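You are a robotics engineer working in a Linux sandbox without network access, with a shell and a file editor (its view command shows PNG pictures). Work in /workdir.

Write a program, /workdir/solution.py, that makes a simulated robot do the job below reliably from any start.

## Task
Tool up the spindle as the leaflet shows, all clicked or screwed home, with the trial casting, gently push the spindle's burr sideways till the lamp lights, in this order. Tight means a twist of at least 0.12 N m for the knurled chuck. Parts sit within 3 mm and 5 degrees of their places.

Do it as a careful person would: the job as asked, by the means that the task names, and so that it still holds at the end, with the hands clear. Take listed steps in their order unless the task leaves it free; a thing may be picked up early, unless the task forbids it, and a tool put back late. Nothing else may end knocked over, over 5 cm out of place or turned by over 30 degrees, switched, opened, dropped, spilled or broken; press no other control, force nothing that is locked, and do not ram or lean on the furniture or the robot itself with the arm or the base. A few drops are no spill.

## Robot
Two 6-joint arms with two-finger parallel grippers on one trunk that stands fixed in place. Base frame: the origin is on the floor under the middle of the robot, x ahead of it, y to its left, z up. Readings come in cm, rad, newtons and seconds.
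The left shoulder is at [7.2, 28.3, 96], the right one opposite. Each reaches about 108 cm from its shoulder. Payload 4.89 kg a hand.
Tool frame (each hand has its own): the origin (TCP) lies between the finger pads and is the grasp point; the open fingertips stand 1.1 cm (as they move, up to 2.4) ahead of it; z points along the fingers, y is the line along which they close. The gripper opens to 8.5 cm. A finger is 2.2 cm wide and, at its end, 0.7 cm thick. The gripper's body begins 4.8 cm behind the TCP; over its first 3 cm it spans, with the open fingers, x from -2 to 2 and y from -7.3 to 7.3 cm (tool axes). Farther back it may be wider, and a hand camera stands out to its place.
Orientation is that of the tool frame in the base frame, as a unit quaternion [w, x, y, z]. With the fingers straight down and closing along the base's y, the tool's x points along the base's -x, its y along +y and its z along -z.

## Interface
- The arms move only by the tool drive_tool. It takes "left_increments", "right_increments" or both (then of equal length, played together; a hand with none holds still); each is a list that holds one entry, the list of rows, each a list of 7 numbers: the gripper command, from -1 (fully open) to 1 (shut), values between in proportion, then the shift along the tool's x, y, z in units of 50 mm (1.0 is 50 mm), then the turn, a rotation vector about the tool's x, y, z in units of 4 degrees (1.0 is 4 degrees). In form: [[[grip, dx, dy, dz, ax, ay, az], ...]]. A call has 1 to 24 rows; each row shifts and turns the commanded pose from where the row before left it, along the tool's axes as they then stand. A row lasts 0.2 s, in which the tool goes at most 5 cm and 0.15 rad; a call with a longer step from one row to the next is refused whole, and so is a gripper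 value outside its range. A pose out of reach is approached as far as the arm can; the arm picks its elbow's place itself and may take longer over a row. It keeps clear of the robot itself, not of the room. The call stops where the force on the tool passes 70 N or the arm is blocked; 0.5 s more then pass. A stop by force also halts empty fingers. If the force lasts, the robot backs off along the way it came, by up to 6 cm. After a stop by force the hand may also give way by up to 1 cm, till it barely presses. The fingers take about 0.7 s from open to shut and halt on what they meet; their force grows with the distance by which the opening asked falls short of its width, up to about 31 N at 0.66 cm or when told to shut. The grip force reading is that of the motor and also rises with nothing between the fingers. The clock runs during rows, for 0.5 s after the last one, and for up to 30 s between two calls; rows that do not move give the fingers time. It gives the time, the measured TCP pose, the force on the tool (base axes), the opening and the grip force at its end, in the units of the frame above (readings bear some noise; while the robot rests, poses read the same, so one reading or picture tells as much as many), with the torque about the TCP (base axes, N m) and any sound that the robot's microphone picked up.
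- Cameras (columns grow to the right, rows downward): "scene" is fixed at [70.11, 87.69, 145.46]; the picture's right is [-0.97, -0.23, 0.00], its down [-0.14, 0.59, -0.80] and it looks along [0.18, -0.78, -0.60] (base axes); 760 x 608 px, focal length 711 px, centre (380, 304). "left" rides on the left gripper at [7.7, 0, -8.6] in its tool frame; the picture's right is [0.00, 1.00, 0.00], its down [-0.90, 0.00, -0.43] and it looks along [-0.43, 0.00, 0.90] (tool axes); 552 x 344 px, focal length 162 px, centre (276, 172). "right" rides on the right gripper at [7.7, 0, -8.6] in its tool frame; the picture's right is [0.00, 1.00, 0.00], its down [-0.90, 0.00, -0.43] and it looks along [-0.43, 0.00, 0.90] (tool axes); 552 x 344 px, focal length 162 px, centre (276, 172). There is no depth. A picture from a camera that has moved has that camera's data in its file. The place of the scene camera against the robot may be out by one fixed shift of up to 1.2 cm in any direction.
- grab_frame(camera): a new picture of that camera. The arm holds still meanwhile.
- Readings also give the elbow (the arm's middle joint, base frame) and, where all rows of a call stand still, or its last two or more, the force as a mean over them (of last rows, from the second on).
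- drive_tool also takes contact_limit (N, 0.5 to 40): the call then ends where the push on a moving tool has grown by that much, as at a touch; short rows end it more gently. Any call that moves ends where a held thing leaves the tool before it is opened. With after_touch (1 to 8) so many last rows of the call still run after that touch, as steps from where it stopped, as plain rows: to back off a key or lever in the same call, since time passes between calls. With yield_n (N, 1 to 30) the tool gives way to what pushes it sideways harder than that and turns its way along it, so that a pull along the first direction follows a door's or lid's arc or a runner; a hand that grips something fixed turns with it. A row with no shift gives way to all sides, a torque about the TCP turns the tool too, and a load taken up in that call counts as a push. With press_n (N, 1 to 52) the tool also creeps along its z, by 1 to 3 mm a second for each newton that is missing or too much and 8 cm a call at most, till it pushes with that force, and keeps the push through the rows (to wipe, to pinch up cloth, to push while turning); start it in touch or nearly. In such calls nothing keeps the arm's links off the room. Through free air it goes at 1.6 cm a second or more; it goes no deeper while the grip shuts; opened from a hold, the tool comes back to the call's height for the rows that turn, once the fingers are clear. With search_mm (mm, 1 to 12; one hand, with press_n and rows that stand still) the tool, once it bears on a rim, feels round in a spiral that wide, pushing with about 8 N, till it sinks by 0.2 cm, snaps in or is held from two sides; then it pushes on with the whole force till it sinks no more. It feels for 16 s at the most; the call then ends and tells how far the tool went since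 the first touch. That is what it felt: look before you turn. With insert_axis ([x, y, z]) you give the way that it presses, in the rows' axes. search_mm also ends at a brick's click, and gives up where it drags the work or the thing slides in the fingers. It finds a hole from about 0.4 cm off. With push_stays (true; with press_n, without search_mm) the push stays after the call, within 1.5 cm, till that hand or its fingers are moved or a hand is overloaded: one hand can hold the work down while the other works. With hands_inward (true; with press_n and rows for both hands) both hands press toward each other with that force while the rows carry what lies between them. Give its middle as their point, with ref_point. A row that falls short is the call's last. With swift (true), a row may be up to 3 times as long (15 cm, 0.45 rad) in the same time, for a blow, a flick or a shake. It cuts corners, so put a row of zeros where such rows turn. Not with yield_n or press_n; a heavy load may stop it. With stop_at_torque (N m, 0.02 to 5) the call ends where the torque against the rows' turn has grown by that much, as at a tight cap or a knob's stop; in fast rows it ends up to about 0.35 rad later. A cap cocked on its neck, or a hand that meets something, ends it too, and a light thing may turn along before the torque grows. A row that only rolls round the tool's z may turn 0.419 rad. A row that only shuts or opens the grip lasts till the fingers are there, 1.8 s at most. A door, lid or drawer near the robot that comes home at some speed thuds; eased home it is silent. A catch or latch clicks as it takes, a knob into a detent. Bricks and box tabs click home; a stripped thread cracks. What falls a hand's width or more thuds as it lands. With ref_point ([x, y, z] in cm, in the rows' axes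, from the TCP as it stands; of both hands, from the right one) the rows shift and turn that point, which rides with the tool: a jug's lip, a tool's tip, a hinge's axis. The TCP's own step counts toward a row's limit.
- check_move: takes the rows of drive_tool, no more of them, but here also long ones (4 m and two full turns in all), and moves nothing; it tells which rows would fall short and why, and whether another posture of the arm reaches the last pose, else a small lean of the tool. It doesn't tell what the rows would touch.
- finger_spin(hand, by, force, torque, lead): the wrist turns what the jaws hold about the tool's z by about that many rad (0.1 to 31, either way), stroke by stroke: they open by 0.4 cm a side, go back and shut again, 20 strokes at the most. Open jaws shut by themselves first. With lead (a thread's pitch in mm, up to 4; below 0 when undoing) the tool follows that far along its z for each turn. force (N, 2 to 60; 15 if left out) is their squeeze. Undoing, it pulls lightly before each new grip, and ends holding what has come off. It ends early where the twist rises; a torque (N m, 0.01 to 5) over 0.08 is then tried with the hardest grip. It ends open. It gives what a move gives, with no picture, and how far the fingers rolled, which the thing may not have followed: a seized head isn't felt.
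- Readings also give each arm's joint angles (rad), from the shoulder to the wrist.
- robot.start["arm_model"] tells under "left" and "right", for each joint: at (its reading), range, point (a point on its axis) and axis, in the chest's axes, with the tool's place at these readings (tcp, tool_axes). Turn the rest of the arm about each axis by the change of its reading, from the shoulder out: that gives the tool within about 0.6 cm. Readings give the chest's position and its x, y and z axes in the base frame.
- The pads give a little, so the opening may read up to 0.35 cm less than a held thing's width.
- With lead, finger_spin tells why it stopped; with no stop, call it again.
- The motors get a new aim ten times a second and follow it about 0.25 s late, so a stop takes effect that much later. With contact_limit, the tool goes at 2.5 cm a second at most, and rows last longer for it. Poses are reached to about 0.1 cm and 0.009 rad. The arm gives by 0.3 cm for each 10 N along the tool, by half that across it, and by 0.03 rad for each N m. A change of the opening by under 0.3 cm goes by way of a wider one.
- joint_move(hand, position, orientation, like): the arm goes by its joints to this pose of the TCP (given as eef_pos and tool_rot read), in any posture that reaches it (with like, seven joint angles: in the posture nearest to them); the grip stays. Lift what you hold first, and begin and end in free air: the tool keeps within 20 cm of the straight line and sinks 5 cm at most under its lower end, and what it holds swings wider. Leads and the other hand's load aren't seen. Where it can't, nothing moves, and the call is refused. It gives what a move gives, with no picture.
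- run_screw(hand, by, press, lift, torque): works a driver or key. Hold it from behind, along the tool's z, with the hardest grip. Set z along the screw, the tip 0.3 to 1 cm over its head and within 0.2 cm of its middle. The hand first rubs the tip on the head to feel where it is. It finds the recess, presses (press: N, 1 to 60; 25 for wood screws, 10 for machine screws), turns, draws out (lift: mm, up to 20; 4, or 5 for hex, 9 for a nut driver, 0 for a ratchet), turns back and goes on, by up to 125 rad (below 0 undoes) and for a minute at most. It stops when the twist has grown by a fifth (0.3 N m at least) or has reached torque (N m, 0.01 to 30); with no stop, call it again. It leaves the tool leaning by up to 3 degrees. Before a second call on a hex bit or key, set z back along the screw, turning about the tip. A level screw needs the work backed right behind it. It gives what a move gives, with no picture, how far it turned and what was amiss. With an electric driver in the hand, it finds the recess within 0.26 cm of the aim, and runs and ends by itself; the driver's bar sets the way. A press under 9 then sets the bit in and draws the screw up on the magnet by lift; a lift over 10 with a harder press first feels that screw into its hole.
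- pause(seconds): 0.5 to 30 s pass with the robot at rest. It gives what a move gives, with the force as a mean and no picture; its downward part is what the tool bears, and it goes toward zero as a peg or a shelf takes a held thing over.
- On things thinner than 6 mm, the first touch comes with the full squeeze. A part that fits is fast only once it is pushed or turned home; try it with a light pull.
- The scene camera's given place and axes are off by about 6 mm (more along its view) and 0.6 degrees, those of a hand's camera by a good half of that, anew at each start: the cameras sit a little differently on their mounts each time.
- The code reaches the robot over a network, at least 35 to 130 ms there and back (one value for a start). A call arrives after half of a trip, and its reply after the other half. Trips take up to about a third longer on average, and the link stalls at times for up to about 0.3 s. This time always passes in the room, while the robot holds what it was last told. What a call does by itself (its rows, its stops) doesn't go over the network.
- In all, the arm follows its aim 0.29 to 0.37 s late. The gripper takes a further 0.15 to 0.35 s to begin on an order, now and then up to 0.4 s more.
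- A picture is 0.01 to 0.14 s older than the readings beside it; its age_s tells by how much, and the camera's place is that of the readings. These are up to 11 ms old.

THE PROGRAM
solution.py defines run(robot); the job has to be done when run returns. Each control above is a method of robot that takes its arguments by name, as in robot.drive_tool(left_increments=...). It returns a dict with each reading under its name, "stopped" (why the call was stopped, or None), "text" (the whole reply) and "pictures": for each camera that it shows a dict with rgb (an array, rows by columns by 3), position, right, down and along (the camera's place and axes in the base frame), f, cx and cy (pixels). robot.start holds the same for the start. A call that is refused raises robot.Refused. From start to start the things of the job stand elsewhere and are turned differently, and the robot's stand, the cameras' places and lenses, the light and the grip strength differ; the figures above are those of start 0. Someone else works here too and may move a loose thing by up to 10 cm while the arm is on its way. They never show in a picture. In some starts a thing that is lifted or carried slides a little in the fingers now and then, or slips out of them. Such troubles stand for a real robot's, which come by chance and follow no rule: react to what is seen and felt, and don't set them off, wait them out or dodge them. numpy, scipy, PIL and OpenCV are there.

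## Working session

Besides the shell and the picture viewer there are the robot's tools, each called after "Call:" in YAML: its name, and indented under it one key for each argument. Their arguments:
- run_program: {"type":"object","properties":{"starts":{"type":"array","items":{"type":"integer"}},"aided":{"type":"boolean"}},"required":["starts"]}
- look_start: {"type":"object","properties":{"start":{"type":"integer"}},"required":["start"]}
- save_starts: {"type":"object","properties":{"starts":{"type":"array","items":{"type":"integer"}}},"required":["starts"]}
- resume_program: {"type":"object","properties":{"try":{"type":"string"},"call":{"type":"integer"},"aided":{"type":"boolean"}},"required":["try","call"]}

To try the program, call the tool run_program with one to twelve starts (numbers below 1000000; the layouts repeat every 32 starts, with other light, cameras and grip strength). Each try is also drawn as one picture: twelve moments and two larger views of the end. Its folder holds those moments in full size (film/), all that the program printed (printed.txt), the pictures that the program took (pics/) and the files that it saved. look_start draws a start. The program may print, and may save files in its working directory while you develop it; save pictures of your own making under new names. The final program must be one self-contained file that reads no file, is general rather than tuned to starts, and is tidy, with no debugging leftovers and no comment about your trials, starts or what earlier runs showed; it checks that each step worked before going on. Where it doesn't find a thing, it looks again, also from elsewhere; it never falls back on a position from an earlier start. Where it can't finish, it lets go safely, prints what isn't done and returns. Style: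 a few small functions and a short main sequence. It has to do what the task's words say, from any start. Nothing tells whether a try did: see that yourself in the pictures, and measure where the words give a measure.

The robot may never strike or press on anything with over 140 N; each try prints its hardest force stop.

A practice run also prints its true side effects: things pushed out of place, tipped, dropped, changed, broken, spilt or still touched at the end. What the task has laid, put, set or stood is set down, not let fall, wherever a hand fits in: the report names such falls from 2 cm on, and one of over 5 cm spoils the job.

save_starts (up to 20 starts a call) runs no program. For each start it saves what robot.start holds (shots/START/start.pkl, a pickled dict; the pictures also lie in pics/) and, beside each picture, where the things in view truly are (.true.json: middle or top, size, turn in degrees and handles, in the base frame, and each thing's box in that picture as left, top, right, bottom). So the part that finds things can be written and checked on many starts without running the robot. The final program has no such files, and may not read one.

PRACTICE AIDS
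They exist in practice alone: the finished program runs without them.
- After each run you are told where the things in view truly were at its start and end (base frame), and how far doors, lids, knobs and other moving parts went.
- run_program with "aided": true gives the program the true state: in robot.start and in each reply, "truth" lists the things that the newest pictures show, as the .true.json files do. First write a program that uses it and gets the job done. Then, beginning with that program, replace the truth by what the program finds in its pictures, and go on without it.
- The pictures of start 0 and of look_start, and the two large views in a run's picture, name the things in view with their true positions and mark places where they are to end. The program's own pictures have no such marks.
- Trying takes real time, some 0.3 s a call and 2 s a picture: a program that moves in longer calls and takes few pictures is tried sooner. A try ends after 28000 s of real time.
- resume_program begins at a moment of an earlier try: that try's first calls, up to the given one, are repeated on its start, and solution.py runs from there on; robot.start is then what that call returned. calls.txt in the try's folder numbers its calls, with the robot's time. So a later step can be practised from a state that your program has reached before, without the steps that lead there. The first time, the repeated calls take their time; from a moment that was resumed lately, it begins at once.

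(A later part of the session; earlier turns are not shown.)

Call:
run_program:
  starts: [42,46,49,24,29,83,86,87,90,92,94,95]
  aided: true

```text
start 42: the program ran to its end; ended at 697 s after 277 calls; force stops 0; side effects: none; picture: runs/039_start42/film.png
truly, at the start (base frame, cm): rubber boot middle [92.0, 24.8, 75.6], turned -168.0 degrees; clamp ring middle [92.9, 14.8, 74.5], turned -16.0 degrees; knurled chuck middle [76.0, -29.8, 75.6], turned 31.0 degrees; round burr middle [70.4, -11.9, 76.4], turned -145.0 degrees; trial casting middle [74.8, 40.0, 76.3], turned -13.0 degrees; test spindle middle [75.0, 18.0, 79.4], turned -90.0 degrees; test spindle nose middle [75.0, 18.0, 88.5], turned to 0.0 degrees (shut -4.0, open 4.0); test spindle gimbal middle [75.0, 18.0, 84.6], turned to 0.0 degrees (shut -4.0, open 4.0)
truly, at the end (base frame, cm): rubber boot middle [75.0, 18.0, 85.6], turned 172.0 degrees; clamp ring middle [75.0, 18.0, 84.5], turned -20.0 degrees; knurled chuck middle [75.0, 18.0, 93.5], turned 76.0 degrees; round burr middle [75.0, 18.0, 95.7], turned -145.0 degrees; trial casting middle [82.6, 35.8, 76.3], turned -15.0 degrees; test spindle middle [75.0, 18.0, 79.4], turned -90.0 degrees
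truly, parts that move: test spindle nose turns from -4 (shut) to 4 (open) degrees: 0 at the start, 0 to 0.2 on the way, 0 at the end; test spindle gimbal turns from -4 (shut) to 4 (open) degrees: 0 at the start, -0.2 to 1.4 on the way, -0.1 at the end
#210 TROUBLE the casting is not where it was

start 46: the program ran to its end; ended at 987 s after 435 calls; force stops 0; side effects: none; picture: runs/039_start46/film.png
truly, at the start (base frame, cm): rubber boot middle [100.0, -6.5, 75.6], turned 103.0 degrees; clamp ring middle [82.0, -41.6, 74.5], turned -143.0 degrees; knurled chuck middle [77.3, -21.6, 75.6], turned -164.0 degrees; round burr middle [93.8, -6.7, 76.4], turned -84.0 degrees; trial casting middle [84.8, 26.5, 76.3], turned 166.0 degrees; test spindle middle [80.0, 3.0, 79.4], turned -90.0 degrees; test spindle nose middle [80.0, 3.0, 88.5], turned to 0.0 degrees (shut -4.0, open 4.0)
truly, at the end (base frame, cm): rubber boot middle [80.0, 3.0, 85.5], turned 104.0 degrees; clamp ring middle [80.0, 3.0, 84.5], turned -99.0 degrees; knurled chuck middle [80.0, 3.0, 93.5], turned -160.0 degrees; round burr middle [80.0, 3.0, 95.7], turned -71.0 degrees; trial casting middle [84.9, 26.5, 76.3], turned 164.0 degrees; test spindle middle [80.0, 3.0, 79.4], turned -90.0 degrees
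truly, parts that move: test spindle nose turns from -4 (shut) to 4 (open) degrees: 0 at the start, -0.3 to 1.1 on the way, -0 at the end; test spindle gimbal turns from -4 (shut) to 4 (open) degrees: 0 at the start, 0 to 1.3 on the way, 1.3 at the end
#130 TROUBLE the chuck is not in the fingers as it should be
#214 TROUBLE the right arm did not arrive (stopped in row 9 (right hand): the held thing left the tool; the commanded pose 
#331 TROUBLE the burr did not click home

start 49: the program ran to its end; ended at 546 s after 218 calls; force stops 0; side effects: none; picture: runs/039_start49/film.png
truly, at the start (base frame, cm): rubber boot middle [64.9, -23.6, 75.6], turned 155.0 degrees; clamp ring middle [68.8, -10.0, 74.5], turned -87.0 degrees; knurled chuck middle [94.3, -25.6, 75.6], turned -116.0 degrees; round burr middle [84.8, -33.2, 76.4], turned -135.0 degrees; trial casting middle [70.3, 37.4, 76.3], turned -118.0 degrees; test spindle middle [75.0, 8.0, 79.4], turned -90.0 degrees; test spindle nose middle [75.0, 8.0, 88.5], turned to 0.0 degrees (shut -4.0, open 4.0); barrel burr middle [86.5, -25.0, 76.8], turned -90.0 degrees
truly, at the end (base frame, cm): rubber boot middle [75.0, 8.0, 85.5], turned -175.0 degrees; clamp ring middle [75.0, 8.0, 84.5], turned -67.0 degrees; knurled chuck middle [75.0, 8.0, 93.5], turned -81.0 degrees; round burr middle [75.0, 8.0, 95.7], turned -95.0 degrees; trial casting middle [70.3, 37.2, 76.3], turned -118.0 degrees; test spindle middle [75.0, 8.0, 79.4], turned -90.0 degrees
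truly, parts that move: test spindle nose turns from -4 (shut) to 4 (open) degrees: 0 at the start, -0.1 to 0.3 on the way, -0 at the end; test spindle gimbal turns from -4 (shut) to 4 (open) degrees: 0 at the start, -0.1 to 0.2 on the way, -0 at the end

start 24: the program ran to its end; ended at 630 s after 258 calls; force stops 0; side effects: none; picture: runs/039_start24/film.png
truly, at the start (base frame, cm): rubber boot middle [98.0, -18.7, 75.6], turned 20.0 degrees; clamp ring middle [73.2, -12.1, 74.5], turned -121.0 degrees; knurled chuck middle [91.1, -8.7, 75.6], turned 67.0 degrees; round burr middle [76.9, -25.9, 76.4], turned 29.0 degrees; trial casting middle [95.0, 4.4, 76.3], turned 46.0 degrees; test spindle middle [75.0, 8.0, 79.4], turned -90.0 degrees; test spindle nose middle [75.0, 8.0, 88.5], turned to 0.0 degrees (shut -4.0, open 4.0); test spindle gimbal middle [75.0, 8.0, 84.6], turned to 0.0 degrees (shut -4.0, open 4.0); barrel burr middle [86.5, -25.0, 76.8], turned -90.0 degrees
truly, at the end (base frame, cm): rubber boot middle [75.0, 8.0, 85.5], turned 2.0 degrees; clamp ring middle [75.0, 8.0, 84.5], turned -100.0 degrees; knurled chuck middle [75.0, 8.0, 93.5], turned 86.0 degrees; round burr middle [75.0, 8.0, 95.7], turned 59.0 degrees; trial casting middle [95.1, 4.4, 76.3], turned 46.0 degrees; test spindle middle [75.0, 8.0, 79.4], turned -90.0 degrees
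truly, parts that move: test spindle nose turns from -4 (shut) to 4 (open) degrees: 0 at the start, -0.1 to 0 on the way, -0 at the end; test spindle gimbal turns from -4 (shut) to 4 (open) degrees: 0 at the start, -0.3 to 1.2 on the way, -0 at the end
#65 TROUBLE the boot is not where it was

start 29: the program ran to its end; ended at 538 s after 218 calls; force stops 0; side effects: none; picture: runs/039_start29/film.png
truly, at the start (base frame, cm): rubber boot middle [88.5, 5.0, 75.6], turned 167.0 degrees; clamp ring middle [94.6, -9.7, 74.5], turned -146.0 degrees; knurled chuck middle [85.9, 11.7, 75.6], turned -54.0 degrees; round burr middle [85.5, -9.7, 76.4], turned -64.0 degrees; trial casting middle [74.0, 38.3, 76.3], turned 153.0 degrees; test spindle middle [75.0, 8.0, 79.4], turned -90.0 degrees; test spindle nose middle [75.0, 8.0, 88.5], turned to 0.0 degrees (shut -4.0, open 4.0); test spindle gimbal middle [75.0, 8.0, 84.6], turned to 0.0 degrees (shut -4.0, open 4.0); leaflet middle [99.3, 37.6, 87.3], turned -84.0 degrees
truly, at the end (base frame, cm): rubber boot middle [75.0, 8.0, 85.5], turned 167.0 degrees; clamp ring middle [75.0, 8.0, 84.5], turned -146.0 degrees; knurled chuck middle [75.0, 8.0, 93.5], turned -47.0 degrees; round burr middle [75.0, 8.0, 95.7], turned -44.0 degrees; trial casting middle [74.0, 38.4, 76.3], turned 151.0 degrees; test spindle middle [75.0, 8.0, 79.4], turned -90.0 degrees
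truly, parts that move: test spindle nose turns from -4 (shut) to 4 (open) degrees: 0 at the start, -0.1 to 0.3 on the way, 0 at the end; test spindle gimbal turns from -4 (shut) to 4 (open) degrees: 0 at the start, -0.1 to 1.1 on the way, -0 at the end

start 83: the program ran to its end; ended at 640 s after 257 calls; force stops 0; side effects: none; picture: runs/039_start83/film.png
truly, at the start (base frame, cm): rubber boot middle [78.4, -16.2, 75.6], turned 47.0 degrees; clamp ring middle [93.6, 1.9, 74.5], turned -20.0 degrees; knurled chuck middle [96.5, -6.3, 75.6], turned -96.0 degrees; round burr middle [76.7, -25.2, 76.4], turned 85.0 degrees; trial casting middle [76.0, 39.1, 76.3], turned 154.0 degrees; test spindle middle [75.0, 13.0, 79.4], turned -90.0 degrees; test spindle nose middle [75.0, 13.0, 88.5], turned to 0.0 degrees (shut -4.0, open 4.0); test spindle gimbal middle [75.0, 13.0, 84.6], turned to 0.0 degrees (shut -4.0, open 4.0)
truly, at the end (base frame, cm): rubber boot middle [75.0, 13.0, 85.5], turned 74.0 degrees; clamp ring middle [75.0, 13.0, 84.5], turned -19.0 degrees; knurled chuck middle [75.0, 13.0, 93.5], turned -96.0 degrees; round burr middle [75.0, 13.0, 95.7], turned 115.0 degrees; trial casting middle [76.0, 39.0, 76.3], turned 153.0 degrees; test spindle middle [75.0, 13.0, 79.4], turned -90.0 degrees
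truly, parts that move: test spindle nose turns from -4 (shut) to 4 (open) degrees: 0 at the start, -0.2 to 0.1 on the way, -0 at the end; test spindle gimbal turns from -4 (shut) to 4 (open) degrees: 0 at the start, -0.2 to 1.1 on the way, -0 at the end
#66 TROUBLE the boot is not where it was

start 86: the program ran to its end; ended at 690 s after 293 calls; force stops 0; side effects: none; picture: runs/039_start86/film.png
truly, at the start (base frame, cm): rubber boot middle [88.3, 2.8, 75.6], turned -146.0 degrees; clamp ring middle [89.0, -14.2, 74.5], turned -104.0 degrees; knurled chuck middle [81.1, -18.7, 75.6], turned 54.0 degrees; round burr middle [77.2, -27.1, 76.4], turned 88.0 degrees; trial casting middle [73.1, 24.4, 76.3], turned 128.0 degrees; test spindle middle [75.0, -2.0, 79.4], turned -90.0 degrees; test spindle nose middle [75.0, -2.0, 88.5], turned to 0.0 degrees (shut -4.0, open 4.0); barrel burr middle [86.5, -35.0, 76.8], turned -90.0 degrees; tapered burr middle [86.5, -27.0, 76.9], turned -90.0 degrees
truly, at the end (base frame, cm): rubber boot middle [75.0, -2.0, 85.5], turned -156.0 degrees; clamp ring middle [75.0, -2.0, 84.5], turned -105.0 degrees; knurled chuck middle [75.0, -2.0, 93.5], turned 77.0 degrees; round burr middle [75.0, -2.0, 95.7], turned 108.0 degrees; trial casting middle [73.0, 24.4, 76.3], turned 129.0 degrees; test spindle middle [75.0, -2.0, 79.4], turned -90.0 degrees
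truly, parts that move: test spindle nose turns from -4 (shut) to 4 (open) degrees: 0 at the start, 0 to 0.2 on the way, -0 at the end; test spindle gimbal turns from -4 (shut) to 4 (open) degrees: 0 at the start, 0 to 0.7 on the way, 0.7 at the end
#94 TROUBLE the ring is not where it was
#227 TROUBLE the left arm did not arrive (stopped in row 2 (left hand): the held thing left the tool; the commanded pose is

start 87: the program ran to its end; ended at 521 s after 214 calls; force stops 0; side effects: none; picture: runs/039_start87/film.png
truly, at the start (base frame, cm): rubber boot middle [73.7, -12.1, 75.6], turned -35.0 degrees; clamp ring middle [88.7, 7.1, 74.5], turned 80.0 degrees; knurled chuck middle [89.5, -7.9, 75.6], turned 28.0 degrees; round burr middle [65.4, -9.0, 76.4], turned 140.0 degrees; trial casting middle [76.0, 37.7, 76.3], turned -129.0 degrees; test spindle middle [75.0, 13.0, 79.4], turned -90.0 degrees; test spindle nose middle [75.0, 13.0, 88.5], turned to 0.0 degrees (shut -4.0, open 4.0); test spindle gimbal middle [75.0, 13.0, 84.6], turned to 0.0 degrees (shut -4.0, open 4.0)
truly, at the end (base frame, cm): rubber boot middle [75.0, 13.0, 85.5], turned -35.0 degrees; clamp ring middle [75.0, 13.0, 84.5], turned 100.0 degrees; knurled chuck middle [75.0, 13.0, 93.5], turned 43.0 degrees; round burr middle [75.0, 13.0, 95.7], turned 140.0 degrees; trial casting middle [76.0, 37.6, 76.3], turned -129.0 degrees; test spindle middle [75.0, 13.0, 79.4], turned -90.0 degrees
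truly, parts that move: test spindle nose turns from -4 (shut) to 4 (open) degrees: 0 at the start, -0.2 to 0.1 on the way, 0 at the end; test spindle gimbal turns from -4 (shut) to 4 (open) degrees: 0 at the start, -0.1 to 1 on the way, -0.1 at the end

start 90: the program ran to its end; ended at 631 s after 262 calls; force stops 0; side effects: none; picture: runs/039_start90/film.png
truly, at the start (base frame, cm): rubber boot middle [81.0, -11.9, 75.6], turned -142.0 degrees; clamp ring middle [93.0, -1.5, 74.5], turned 91.0 degrees; knurled chuck middle [86.5, -30.2, 75.6], turned 48.0 degrees; round burr middle [93.8, 5.5, 76.4], turned -169.0 degrees; trial casting middle [86.8, 33.1, 76.3], turned -26.0 degrees; test spindle middle [80.0, 8.0, 79.4], turned -90.0 degrees; test spindle nose middle [80.0, 8.0, 88.5], turned to 0.0 degrees (shut -4.0, open 4.0); test spindle gimbal middle [80.0, 8.0, 84.6], turned to 0.0 degrees (shut -4.0, open 4.0); barrel burr middle [91.5, -25.0, 76.8], turned -90.0 degrees; tapered burr middle [91.5, -17.0, 76.9], turned -90.0 degrees
truly, at the end (base frame, cm): rubber boot middle [80.0, 8.0, 85.5], turned -121.0 degrees; clamp ring middle [80.0, 8.0, 84.5], turned 106.0 degrees; knurled chuck middle [80.0, 8.0, 93.5], turned 69.0 degrees; round burr middle [80.0, 8.0, 95.7], turned -169.0 degrees; trial casting middle [86.8, 33.0, 76.3], turned -26.0 degrees; test spindle middle [80.0, 8.0, 79.4], turned -90.0 degrees
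truly, parts that move: test spindle nose turns from -4 (shut) to 4 (open) degrees: 0 at the start, -0.2 to 0.1 on the way, -0 at the end; test spindle gimbal turns from -4 (shut) to 4 (open) degrees: 0 at the start, -0.1 to 1 on the way, -0.1 at the end
#101 TROUBLE the right arm did not arrive (stopped in row 13 (right hand): the held thing left the tool; the commanded pose

start 92: the program ran to its end; ended at 587 s after 224 calls; force stops 0; side effects: none; picture: runs/039_start92/film.png
truly, at the start (base frame, cm): rubber boot middle [98.2, -0.9, 75.6], turned 156.0 degrees; clamp ring middle [93.2, 9.8, 74.5], turned -172.0 degrees; knurled chuck middle [84.5, -16.5, 75.6], turned -164.0 degrees; round burr middle [90.8, 22.5, 76.4], turned -53.0 degrees; trial casting middle [89.1, 38.1, 76.3], turned 67.0 degrees; test spindle middle [80.0, 13.0, 79.4], turned -90.0 degrees; test spindle nose middle [80.0, 13.0, 88.5], turned to 0.0 degrees (shut -4.0, open 4.0); test spindle gimbal middle [80.0, 13.0, 84.6], turned to 0.0 degrees (shut -4.0, open 4.0)
truly, at the end (base frame, cm): rubber boot middle [80.0, 13.0, 85.5], turned 157.0 degrees; clamp ring middle [80.0, 13.0, 84.5], turned -173.0 degrees; knurled chuck middle [80.0, 13.0, 93.5], turned -144.0 degrees; round burr middle [80.0, 13.0, 95.7], turned -73.0 degrees; trial casting middle [89.1, 38.3, 76.3], turned 68.0 degrees; test spindle middle [80.0, 13.0, 79.4], turned -90.0 degrees
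truly, parts that move: test spindle nose turns from -4 (shut) to 4 (open) degrees: 0 at the start, -0.1 to 0.1 on the way, 0 at the end; test spindle gimbal turns from -4 (shut) to 4 (open) degrees: 0 at the start, -0.3 to 1.1 on the way, -0.1 at the end

start 94: the program ran to its end; ended at 621 s after 251 calls; force stops 0; side effects: none; picture: runs/039_start94/film.png
truly, at the start (base frame, cm): rubber boot middle [98.2, -26.5, 75.6], turned 69.0 degrees; clamp ring middle [88.9, -8.0, 74.5], turned 177.0 degrees; knurled chuck middle [83.0, -16.7, 75.6], turned 152.0 degrees; round burr middle [76.2, -22.1, 76.4], turned -59.0 degrees; trial casting middle [83.8, 27.8, 76.3], turned 121.0 degrees; test spindle middle [75.0, -2.0, 79.4], turned -90.0 degrees; barrel burr middle [86.5, -35.0, 76.8], turned -90.0 degrees; tapered burr middle [86.5, -27.0, 76.9], turned -90.0 degrees; test spindle nose middle [75.0, -2.0, 88.5], turned to 0.0 degrees (shut -4.0, open 4.0); test spindle gimbal middle [75.0, -2.0, 84.6], turned to 0.0 degrees (shut -4.0, open 4.0)
truly, at the end (base frame, cm): rubber boot middle [75.0, -2.0, 85.5], turned 80.0 degrees; clamp ring middle [75.0, -2.0, 84.5], turned -163.0 degrees; knurled chuck middle [75.0, -2.0, 93.5], turned 158.0 degrees; round burr middle [75.0, -2.0, 95.7], turned -29.0 degrees; trial casting middle [83.7, 27.6, 76.3], turned 121.0 degrees; test spindle middle [75.0, -2.0, 79.4], turned -90.0 degrees
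truly, parts that move: test spindle nose turns from -4 (shut) to 4 (open) degrees: 0 at the start, -0.2 to 0.3 on the way, -0 at the end; test spindle gimbal turns from -4 (shut) to 4 (open) degrees: 0 at the start, -0.4 to 1.1 on the way, -0.1 at the end
#66 TROUBLE the boot is not where it was

start 95: the program ran to its end; ended at 710 s after 302 calls; force stops 0; side effects: none; picture: runs/039_start95/film.png
truly, at the start (base frame, cm): rubber boot middle [79.8, -21.6, 75.6], turned -129.0 degrees; clamp ring middle [99.0, 4.9, 74.5], turned -109.0 degrees; knurled chuck middle [92.2, -27.5, 75.6], turned 51.0 degrees; round burr middle [80.5, -7.6, 76.4], turned -129.0 degrees; trial casting middle [78.3, 27.8, 76.3], turned 162.0 degrees; test spindle middle [75.0, 8.0, 79.4], turned -90.0 degrees; test spindle nose middle [75.0, 8.0, 88.5], turned to 0.0 degrees (shut -4.0, open 4.0); test spindle gimbal middle [75.0, 8.0, 84.6], turned to 0.0 degrees (shut -4.0, open 4.0)
truly, at the end (base frame, cm): rubber boot middle [75.0, 8.0, 85.5], turned -99.0 degrees; clamp ring middle [75.0, 8.0, 84.5], turned -109.0 degrees; knurled chuck middle [75.0, 8.0, 93.5], turned 52.0 degrees; round burr middle [75.0, 8.0, 95.7], turned -109.0 degrees; trial casting middle [78.5, 27.8, 76.3], turned 161.0 degrees; test spindle middle [75.0, 8.0, 79.4], turned -90.0 degrees
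truly, parts that move: test spindle nose turns from -4 (shut) to 4 (open) degrees: 0 at the start, -0.4 to 0 on the way, -0 at the end; test spindle gimbal turns from -4 (shut) to 4 (open) degrees: 0 at the start, -0.3 to 1.1 on the way, -0.1 at the end
#206 TROUBLE the left arm did not arrive (stopped in row 9 (left hand): the held thing left the tool; the commanded pose is
#245 TROUBLE the casting is not in the fingers as it should be
```

```bash
cd /workdir && ls && wc -l src/*.py && cat src/a_base.py src/b_arm.py
```

```text
dev
old
pics
runs
shots
solution.py
src
src_old1
src_old2
src_old3
start0
  163 src/a_base.py
   95 src/b_arm.py
   48 src/c_view.py
   68 src/d_find.py
  133 src/e_fit.py
  168 src/f_bench.py
  413 src/g_job.py
 1088 total
"""Tool up the floating spindle (boot, ring, chuck, burr) and try it with the casting.

Lengths are in cm, forces in N, headings and tilts in degrees.
"""
from collections import namedtuple
from contextlib import suppress
from itertools import cycle, product, takewhile

import cv2
import numpy as np
from scipy import ndimage
from scipy.optimize import least_squares
from scipy.spatial.transform import Rotation

UP = np.array([0.0, 0.0, 1.0])
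BENCH_TOP = 74.0
ATTEMPTS = 10


class Trouble(Exception):
    """A step did not work."""


# ---------------------------------------------------------------- geometry

def unit(v):
    return v / np.linalg.norm(v, axis=-1, keepdims=True)


def level(heading):
    """The horizontal unit vector with this heading."""
    h = np.radians(heading)
    return np.stack([np.cos(h), np.sin(h), 0 * h], axis=-1)


def bearing(v):
    return np.degrees(np.arctan2(v[1], v[0]))


def wrap(angle):
    return (angle + 180) % 360 - 180


def turned(rotvec):
    return Rotation.from_rotvec(rotvec).as_matrix()


class Frame(namedtuple("Frame", "p axes")):
    """Where a thing is: its origin, and its axes as columns."""

    def at(self, local):
        return self.p + np.asarray(local) @ self.axes.T

    def local(self, points):
        return (points - self.p) @ self.axes

    def carry(self, inner):
        return Frame(self.at(inner.p), self.axes @ inner.axes)

    def relative(self, outer):
        return Frame(self.local(outer.p), self.axes.T @ outer.axes)

    def inverse(self):
        return self.relative(standing(0 * UP))

    def nudged(self, step):
        """Shifted along and turned about its own axes."""
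        return self.carry(Frame(step[:3], turned(step[3:6])))


def standing(p, heading=0.0):
    return Frame(np.asarray(p, float), turned(np.radians(heading) * UP))


class Pose(namedtuple("Pose", "p heading tilt")):
    """A pose of the TCP with level jaws: the camera is on the heading's side, and the fingers lean that way."""

    @property
    def frame(self):
        (ch, ct), (sh, st) = np.cos(np.radians(self[1:])), np.sin(np.radians(self[1:]))
        return Frame(self.p, np.array([[ch * ct, sh, ch * st], [sh * ct, -ch, sh * st], [st, 0, -ct]]))

    def shifted(self, by):
        return self._replace(p=self.p + by)

    def at_height(self, z):
        return self.shifted((z - self.p[2]) * UP)


def pose_of(frame):
    p, axes = frame
    heading = bearing(np.cross(UP, axes[:, 1]))
    return Pose(p, heading, np.degrees(np.arctan2(axes[:, 2] @ level(heading), -axes[2, 2])))


def line(start, goal, long_way=False, step=4.0):
    """The poses from start to goal, each one row from the last."""
    turn, lean = wrap(goal.heading - start.heading), goal.tilt - start.tilt
    turn -= np.copysign(360, turn) * long_way
    count = int(max(np.linalg.norm(goal.p - start.p) / step, np.hypot(turn, lean) / 7.5)) + 1
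    return [Pose(start.p + s * (goal.p - start.p), start.heading + s * turn, start.tilt + s * lean)
            for s in np.arange(1, count + 1) / count]


# ---------------------------------------------------------------- shapes

# Each thing as rounded prisms over its foot: x, y, half length, half width, radius, bottom, top.
BULK = {name: np.array(prisms) for name, prisms in {
    "spindle": [(0, 0, 11, 7, 0, 0, 1.4), (7.1, -1.3, 2.4, 2.4, 0, 1.4, 3.8), (0, 0, 0, 0, 3.4, 1.4, 10.9),
                (0, 0, 0, 0, 1.0, 10.9, 18.8), *((x, y, 0, 0, 1, 1.4, 2.4) for x in (-9.6, 9.6) for y in (-5.6, 5.6))],
    "leaflet": [(0.62 * k, 0, 9.7 - 0.62 * k, 21, 0, 0, 2.65 * (k + 1)) for k in range(10)],
    "casting": [(0, 0, 7.5, 4, 1, 0, 1.6), (5, 0, 0, 0, 2.2, 0, 4.6)],
    "block": [(0, 0, 6.5, 2, 0, 0, 1.8), (-4, 0, 0, 0, 0.6, 0, 5.4), (4, 0, 0, 0, 0.6, 0, 5.4)],
    "boot": [(0, 0, 0, 0, 2.6, 0, 1.8), (0, 0, 0, 0, 2.0, 0, 3.2)],
    "ring": [(0, 0, 0, 0, 2.95, 0, 1.1)],
    "chuck": [(0, 0, 0, 0, 1.2, 0, 3.2)],
    "burr": [(0, 0, 0, 0, 0.3, 0, 3.2), (0, 0, 0, 0, 0.8, 3.2, 4.75)],
}.items()}


def distance(prisms, points):
    """From points to the nearest of the prisms."""
    points = points[..., None, :]
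    side = np.linalg.norm(np.maximum(np.abs(points[..., :2] - prisms[:, :2]) - prisms[:, 2:4], 0), axis=-1)
    over = np.maximum(points[..., 2] - prisms[:, 6], prisms[:, 5] - points[..., 2])
    return np.hypot(np.maximum(side - prisms[:, 4], 0), np.maximum(over, 0)).min(axis=-1)


def corners(prism):
    x, y, length, width, radius, *heights = prism
    around = level(np.arange(15, 360, 30))
    outline = [x, y, 0] + np.sign(around) * [length, width, 0] + around * radius
    return np.vstack([outline + z * UP for z in heights])


def spheres(prisms, frame):
    """Spheres that fill the prisms, as x, y, z, radius."""
    return np.array([(*frame.at([x + i * length, y + j * width, z]), radius)
                     for x, y, length, width, radius, *heights in prisms for z in heights
                     for i in np.linspace(-1, 1, int(length) + 1) for j in np.linspace(-1, 1, int(width) + 1)])


def finger_reach(opening):
    """How far the fingertips stand ahead of the TCP."""
    return np.sqrt(5.7 ** 2 - (opening / 2 - 0.63) ** 2) - 3.3


def finger_prisms(opening):
    """The fingers and their links in the tool's frame."""
    half, tip = opening / 2, finger_reach(opening)
    one = np.array([(0, half + 0.4, 1.1, 0.4, 0, tip - 1.5, tip), (0, half + 0.9, 1.1, 0.9, 0, tip - 4, tip - 1.5),
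                    (0, half + 1.4, 1.5, 1.7, 0, tip - 6.2, tip - 4), (0, 0.5 * half + 2.9, 1.9, 3, 0, -8.5, tip - 6.2)])
    return np.vstack([one, one * [1, -1, 1, 1, 1, 1, 1], (0, 0, 2, 3.4, 0, -8.5, -5.6)])


def hand_spheres(opening):
    """The fingertips, the fingers' links, and the hand's body and camera in the tool's frame, as x, y, z, radius."""
    half, tip = opening / 2, finger_reach(opening)
    tips = [(x, half + 0.45, tip - back, 0.55) for back in (0.5, 1.4) for x in (-0.6, 0.6)] + [(0, half + 0.9, tip - 2.8, 1.2)]
    links = [(0, half + 1.4, tip - 5, 1.7), (0, half / 2 + 3, -7.3, 2.3), (0, 1.2, -7.1, 2.3)]
    body = [(0, 0, -11.5, 4.5), (0, 0, -16, 4.8), (0, 0, -20, 5.2), (-4.7, 0, -10.3, 2.5), (-4.7, 0, -12.7, 2.5),
            (8, 0, -9.8, 2.8), (5, 0, -12, 2)]
    return *(np.vstack([one, np.multiply(one, [1, -1, 1, 1])]) for one in (tips, links)), np.array(body)


# ---------------------------------------------------------------- the arms

class Arm:
    """One arm: its latest readings, its reach and its basic moves."""

    UPPER, FORE, OFFSET, WRIST, HAND = 42.5, 39.2, 13.4, 10.0, 24.2
    ROLL_LIMIT = 168

    def __init__(self, robot, side):
        self.robot, self.side, self.grip, self.heard = robot, side, 1.0, ""
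        self.inward = 1 if side == "right" else -1
        self.base = np.add(robot.start["chest position"], robot.start["arm_model"][side]["point"][0])
        self.rest = Pose(np.array([48.0, -50.0 * self.inward, 112.0]), 180, 0)
        self.mount, self.bench_colour, self.spindle, self.load = np.zeros(6), None, None, None
        self.read(robot.start)

    def read(self, reply):
        w, x, y, z = reply[self.side + "_tool_rot"]
        self.frame = Frame(np.array(reply[self.side + "_eef_pos"]), Rotation.from_quat([x, y, z, w]).as_matrix())
        self.force = np.array(reply[self.side + "_ft_force"])
        self.opening = reply[self.side + "_grip_width"]
        self.stopped = reply["stopped"]
        self.heard += " ".join(line for line in reply["text"].splitlines() if line.startswith("heard"))
        return reply

    @property
    def pose(self):
        return pose_of(self.frame)

    def links(self, tool):
        """The elbow, the forearm's end, the wrist's two joints and the hand's roll; None if the tool's frame is out of reach."""
        x, y, z = tool.axes.T
        outer = tool.p - self.HAND * z
        reach = outer - self.base
        swing = bearing(reach) - self.inward * np.degrees(np.arcsin(self.OFFSET / np.hypot(*reach[:2])))
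        across = level(swing + 90)
        link = unit(np.cross(z, across))
        inner = outer - self.WRIST * link
        end = inner - self.inward * self.OFFSET * across
        span = np.linalg.norm(end - self.base)
        roll = bearing([-link @ x, link @ y])
        if abs(z @ across) > 0.9 or not 30 < span < self.UPPER + self.FORE - 0.8 or abs(roll) > self.ROLL_LIMIT:
            return None
        along = (self.UPPER ** 2 - self.FORE ** 2 + span ** 2) / (2 * span)
        way = (end - self.base) / span
        elbow = self.base + along * way + np.sqrt(self.UPPER ** 2 - along ** 2) * np.cross(way, across)
        return elbow, end, inner, outer, roll

    def roll_between(self, start, goal):
        rolls = [links[-1] for links in (self.links(start.frame), self.links(goal.frame)) if links] or [0]
        return abs(rolls[0] - rolls[-1])

    def above(self, pose, height):
        """The pose raised to this height, or as far as the arm reaches."""
        raised = line(pose, pose.at_height(max(height, pose.p[2])), step=2)
        return [pose, *takewhile(lambda pose: self.links(pose.frame), raised)][-1]

    def call(self, control, **arguments):
        try:
            return self.read(getattr(self.robot, control)(**arguments))
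        except self.robot.Refused as refusal:
            raise Trouble(f"the robot refused a move ({refusal})") from refusal

    def drive(self, rows, **how):
        for first in range(0, len(rows), 24):
            self.call("drive_tool", **{self.side + "_increments": [rows[first:first + 24]]}, **how)
            if self.stopped:
                break

    def follow(self, poses, **how):
        frames = [self.frame] + [pose.frame for pose in poses]
        steps = [a.relative(b) for a, b in zip(frames, frames[1:])]
        self.drive([np.r_[self.grip, p / 5, Rotation.from_matrix(axes).as_rotvec(degrees=True) / 4].tolist()
                    for p, axes in steps], **how)

    def hold_still(self, rows=1, **how):
        self.drive([[self.grip] + [0.0] * 6] * rows, **how)

    def press(self, force, way, rows, **how):
        """Creep this way until the push has reached the force."""
        self.hold_still(rows, press_n=force, insert_axis=(way @ self.frame.axes).tolist(), **how)

    def jaws(self, opening):
        self.grip = float(np.clip(1 - opening / 4.25, -1, 1))
        self.hold_still()

    def settle(self, pose):
        """A short and exact move through free air."""
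        x, y, z, w = Rotation.from_matrix(pose.frame.axes).as_quat().tolist()
        self.call("joint_move", hand=self.side, position=pose.p.tolist(), orientation=[w, x, y, z])

    def look(self):
        return View(self, self.robot.grab_frame(camera=self.side)["pictures"][self.side])
```

```bash
cd /workdir && cat src/c_view.py src/d_find.py
```

```text
# ---------------------------------------------------------------- pictures

def sample(image, pixels):
    flat = pixels.reshape(-1, pixels.shape[-2], 2).astype(np.float32)
    return cv2.remap(image, flat, None, cv2.INTER_LINEAR).reshape(pixels.shape[:-1] + image.shape[2:])


def grid(low, high, cell):
    x, y = np.meshgrid(*(np.arange(a, b, cell) for a, b in zip(low, high)), indexing="ij")
    return np.dstack([x, y, np.full_like(x, BENCH_TOP)])


class View:
    """A picture from a hand's camera, with its colours taken relative to the bench top's."""

    def __init__(self, arm, picture):
        axes = np.column_stack([picture[key] for key in ("right", "down", "along")])
        self.arm, self.tool, self.given = arm, arm.frame, Frame(np.array(picture["position"]), axes)
        self.f, self.centre = picture["f"], np.array([picture["cx"], picture["cy"]]) - 0.5
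        rgb = picture["rgb"].astype(np.float32) + 4
        self.free = self.without(np.ones(rgb.shape[:2], np.float32), finger_prisms(arm.opening), arm.frame, 3)
        if arm.bench_colour is None:
            pixels = self.project(grid([70, -40], [110, 45], 1.0))
            arm.bench_colour = np.median(sample(rgb, pixels)[sample(self.free, pixels) > 0.9], axis=0)
        red, green, blue = cv2.GaussianBlur(rgb / arm.bench_colour, (0, 0), 0.6).transpose(2, 0, 1)
        grey = (red + green + blue) / 3
        self.dark, self.black = np.maximum(1 - grey, 0), -np.log(grey) / 4
        self.cool = np.clip((blue - red) / (blue + red) / 0.15, -0.3, 1.3)
        self.pale = np.clip(self.cool, 0, 0.6) * np.clip(2.4 - 4 * self.dark, 0, 1) / 0.6
        self.green, self.warm = green - (red + blue) / 2, -self.cool

    def project(self, points, mount=None):
        local = self.given.nudged(self.arm.mount if mount is None else mount).local(points)
        return self.centre + self.f * local[..., :2] / np.maximum(local[..., 2:], 0.5)

    def shows(self, point):
        return sample(self.free, self.project(point + 1.5 * level(np.arange(0, 360, 60)))).min() > 0.9

    def without(self, mask, prisms, frame, margin):
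        """The mask less the pixels that these prisms cover."""
        mask = mask.copy()
        for prism in prisms:
            hull = cv2.convexHull(self.project(frame.at(corners(prism))).round().astype(np.int32))
            cv2.fillConvexPoly(mask, hull, 0)
            cv2.polylines(mask, [hull], True, 0, 2 * margin)
        return mask


# ---------------------------------------------------------------- finding things on the bench

CELL = 0.25
MAP = grid([56, -64], [126, 70], CELL)

# How each thing looks from above: a colour feature, the heights and headings to try, the least score, and
# patches (weight, x, y, half length, half width, radius) painted over one another.
Pattern = namedtuple("Pattern", "feature heights headings least patches")
PATTERNS = {
    "spindle": Pattern("pale", [1.2], range(0, 360, 4), 0.4,
                       [(-1, 0, 0, 11, 7, 2), (1, 0, 0, 11, 7, 0), (-2, 0, 0, 0, 0, 3), (-3, 7.3, -1, 2, 1.2, 0)]),
    "casting": Pattern("pale", [1.5], range(0, 360, 4), 0.4,
                       [(-1, 0, 0, 7.5, 4, 2.5), (1, 1.1, 0, 6.4, 4, 1), (1, -6, 3.1, 1.5, 0.9, 1),
                        (-3, -2.55, 2, 2, 0, 0.7), (-3, -2.55, -2, 2, 0, 0.7)]),
    "leaflet": Pattern("cool", [0.2], range(-60, 61, 3), 0.2, [(-1, -10, 0, 3, 24, 0), (1, -4.7, 0, 5, 21, 0)]),
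    "boot": Pattern("dark", [1.5], [0], 0.35, [(-1, 0, 0, 0, 0, 4), (0, 0, 0, 0, 0, 2.8), (1, 0, 0, 0, 0, 2.3)]),
    "block": Pattern("pale", [1.8], range(0, 180, 4), 0.3, [(-1, 0, 0, 6.5, 2, 1.5), (1, 0, 0, 6.5, 2, 0)]),
    "ring": Pattern("cool", [0.7], [0], 0.12, [(-1, 0, 0, 0, 0, 4), (1, 0, 0, 0, 0, 3.05), (-1, 0, 0, 0, 0, 2.5)]),
    "chuck": Pattern("dark", [1.3, 2.6], [0], 0.3, [(-1, 0, 0, 0, 0, 2.8), (0, 0, 0, 0, 0, 1.7), (1, 0, 0, 0, 0, 1.2)]),
    "burr": Pattern("dark", [0.8, 1.8, 2.9, 3.95], [0], 0.2,
                    [(-1, 0, 0, 0, 0, 1.6), (0, 0, 0, 0, 0, 1.0), (1, 0, 0, 0, 0, 0.75)]),
}


def blend(views, masks, feature, points):
    """A colour feature at these points, over all views that show them; near and steep views count most."""
    total, weight = 0, 0.05
    for view, mask in zip(views, masks):
        pixels, way = view.project(points), view.given.p - points
        share = sample(mask, pixels) * (25 * way[..., 2] / (way ** 2).sum(axis=-1)) ** 2
        total, weight = total + share * sample(getattr(view, feature), pixels), weight + share
    return total / weight


def bench_area(views):
    """The cells of the map that lie on the bench top."""
    cool = blend(views, [view.free for view in views], "cool", MAP)
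    labels, _ = ndimage.label(ndimage.binary_erosion((cool < 0.15) & (cool != 0), iterations=4))
    cells = np.argwhere(labels == np.bincount(labels[labels > 0]).argmax())[:, ::-1].astype(np.int32)
    return cv2.fillConvexPoly(np.zeros(MAP.shape[:2], np.uint8), cv2.convexHull(cells), 1) > 0


def kernel(patches, heading):
    half = np.ceil(max(np.hypot(abs(x) + a, abs(y) + b) + r for _, x, y, a, b, r in patches))
    cells = standing([0, 0, BENCH_TOP], heading).local(grid([-half] * 2, [half + CELL / 2] * 2, CELL))
    weights = np.zeros(cells.shape[:2])
    for weight, *shape in patches:
        weights[distance(np.array([shape + [0, 0]]), cells) == 0] = weight
    return weights / np.where(weights > 0, weights[weights > 0].sum(), -weights[weights < 0].sum())


def spots(name, views, area, known):
    """The few places where the thing's pattern fits best among the pixels that no known thing explains."""
    pattern, masks = PATTERNS[name], [view.free for view in views]
    for other, frame in known.items():
        pale_base = pattern.feature == "dark" and other in ("spindle", "block")
        masks = [view.without(mask, BULK[other][int(pale_base):], frame, 1) for view, mask in zip(views, masks)]
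    layers = [blend(views, masks, pattern.feature, MAP + height * UP) * area for height in pattern.heights]
    scores = np.array([np.max([cv2.filter2D(layer, -1, kernel(pattern.patches, heading)) for layer in layers], axis=0)
                       for heading in pattern.headings]) * ndimage.binary_erosion(area, iterations=4)
    found = []
    while scores.max() > pattern.least and len(found) < 4:
        turn, *cell = np.unravel_index(scores.argmax(), scores.shape)
        found.append(standing(MAP[tuple(cell)], pattern.headings[turn]))
        scores[:, np.linalg.norm(MAP - found[-1].p, axis=2) < 2.5] = 0
    return found
```

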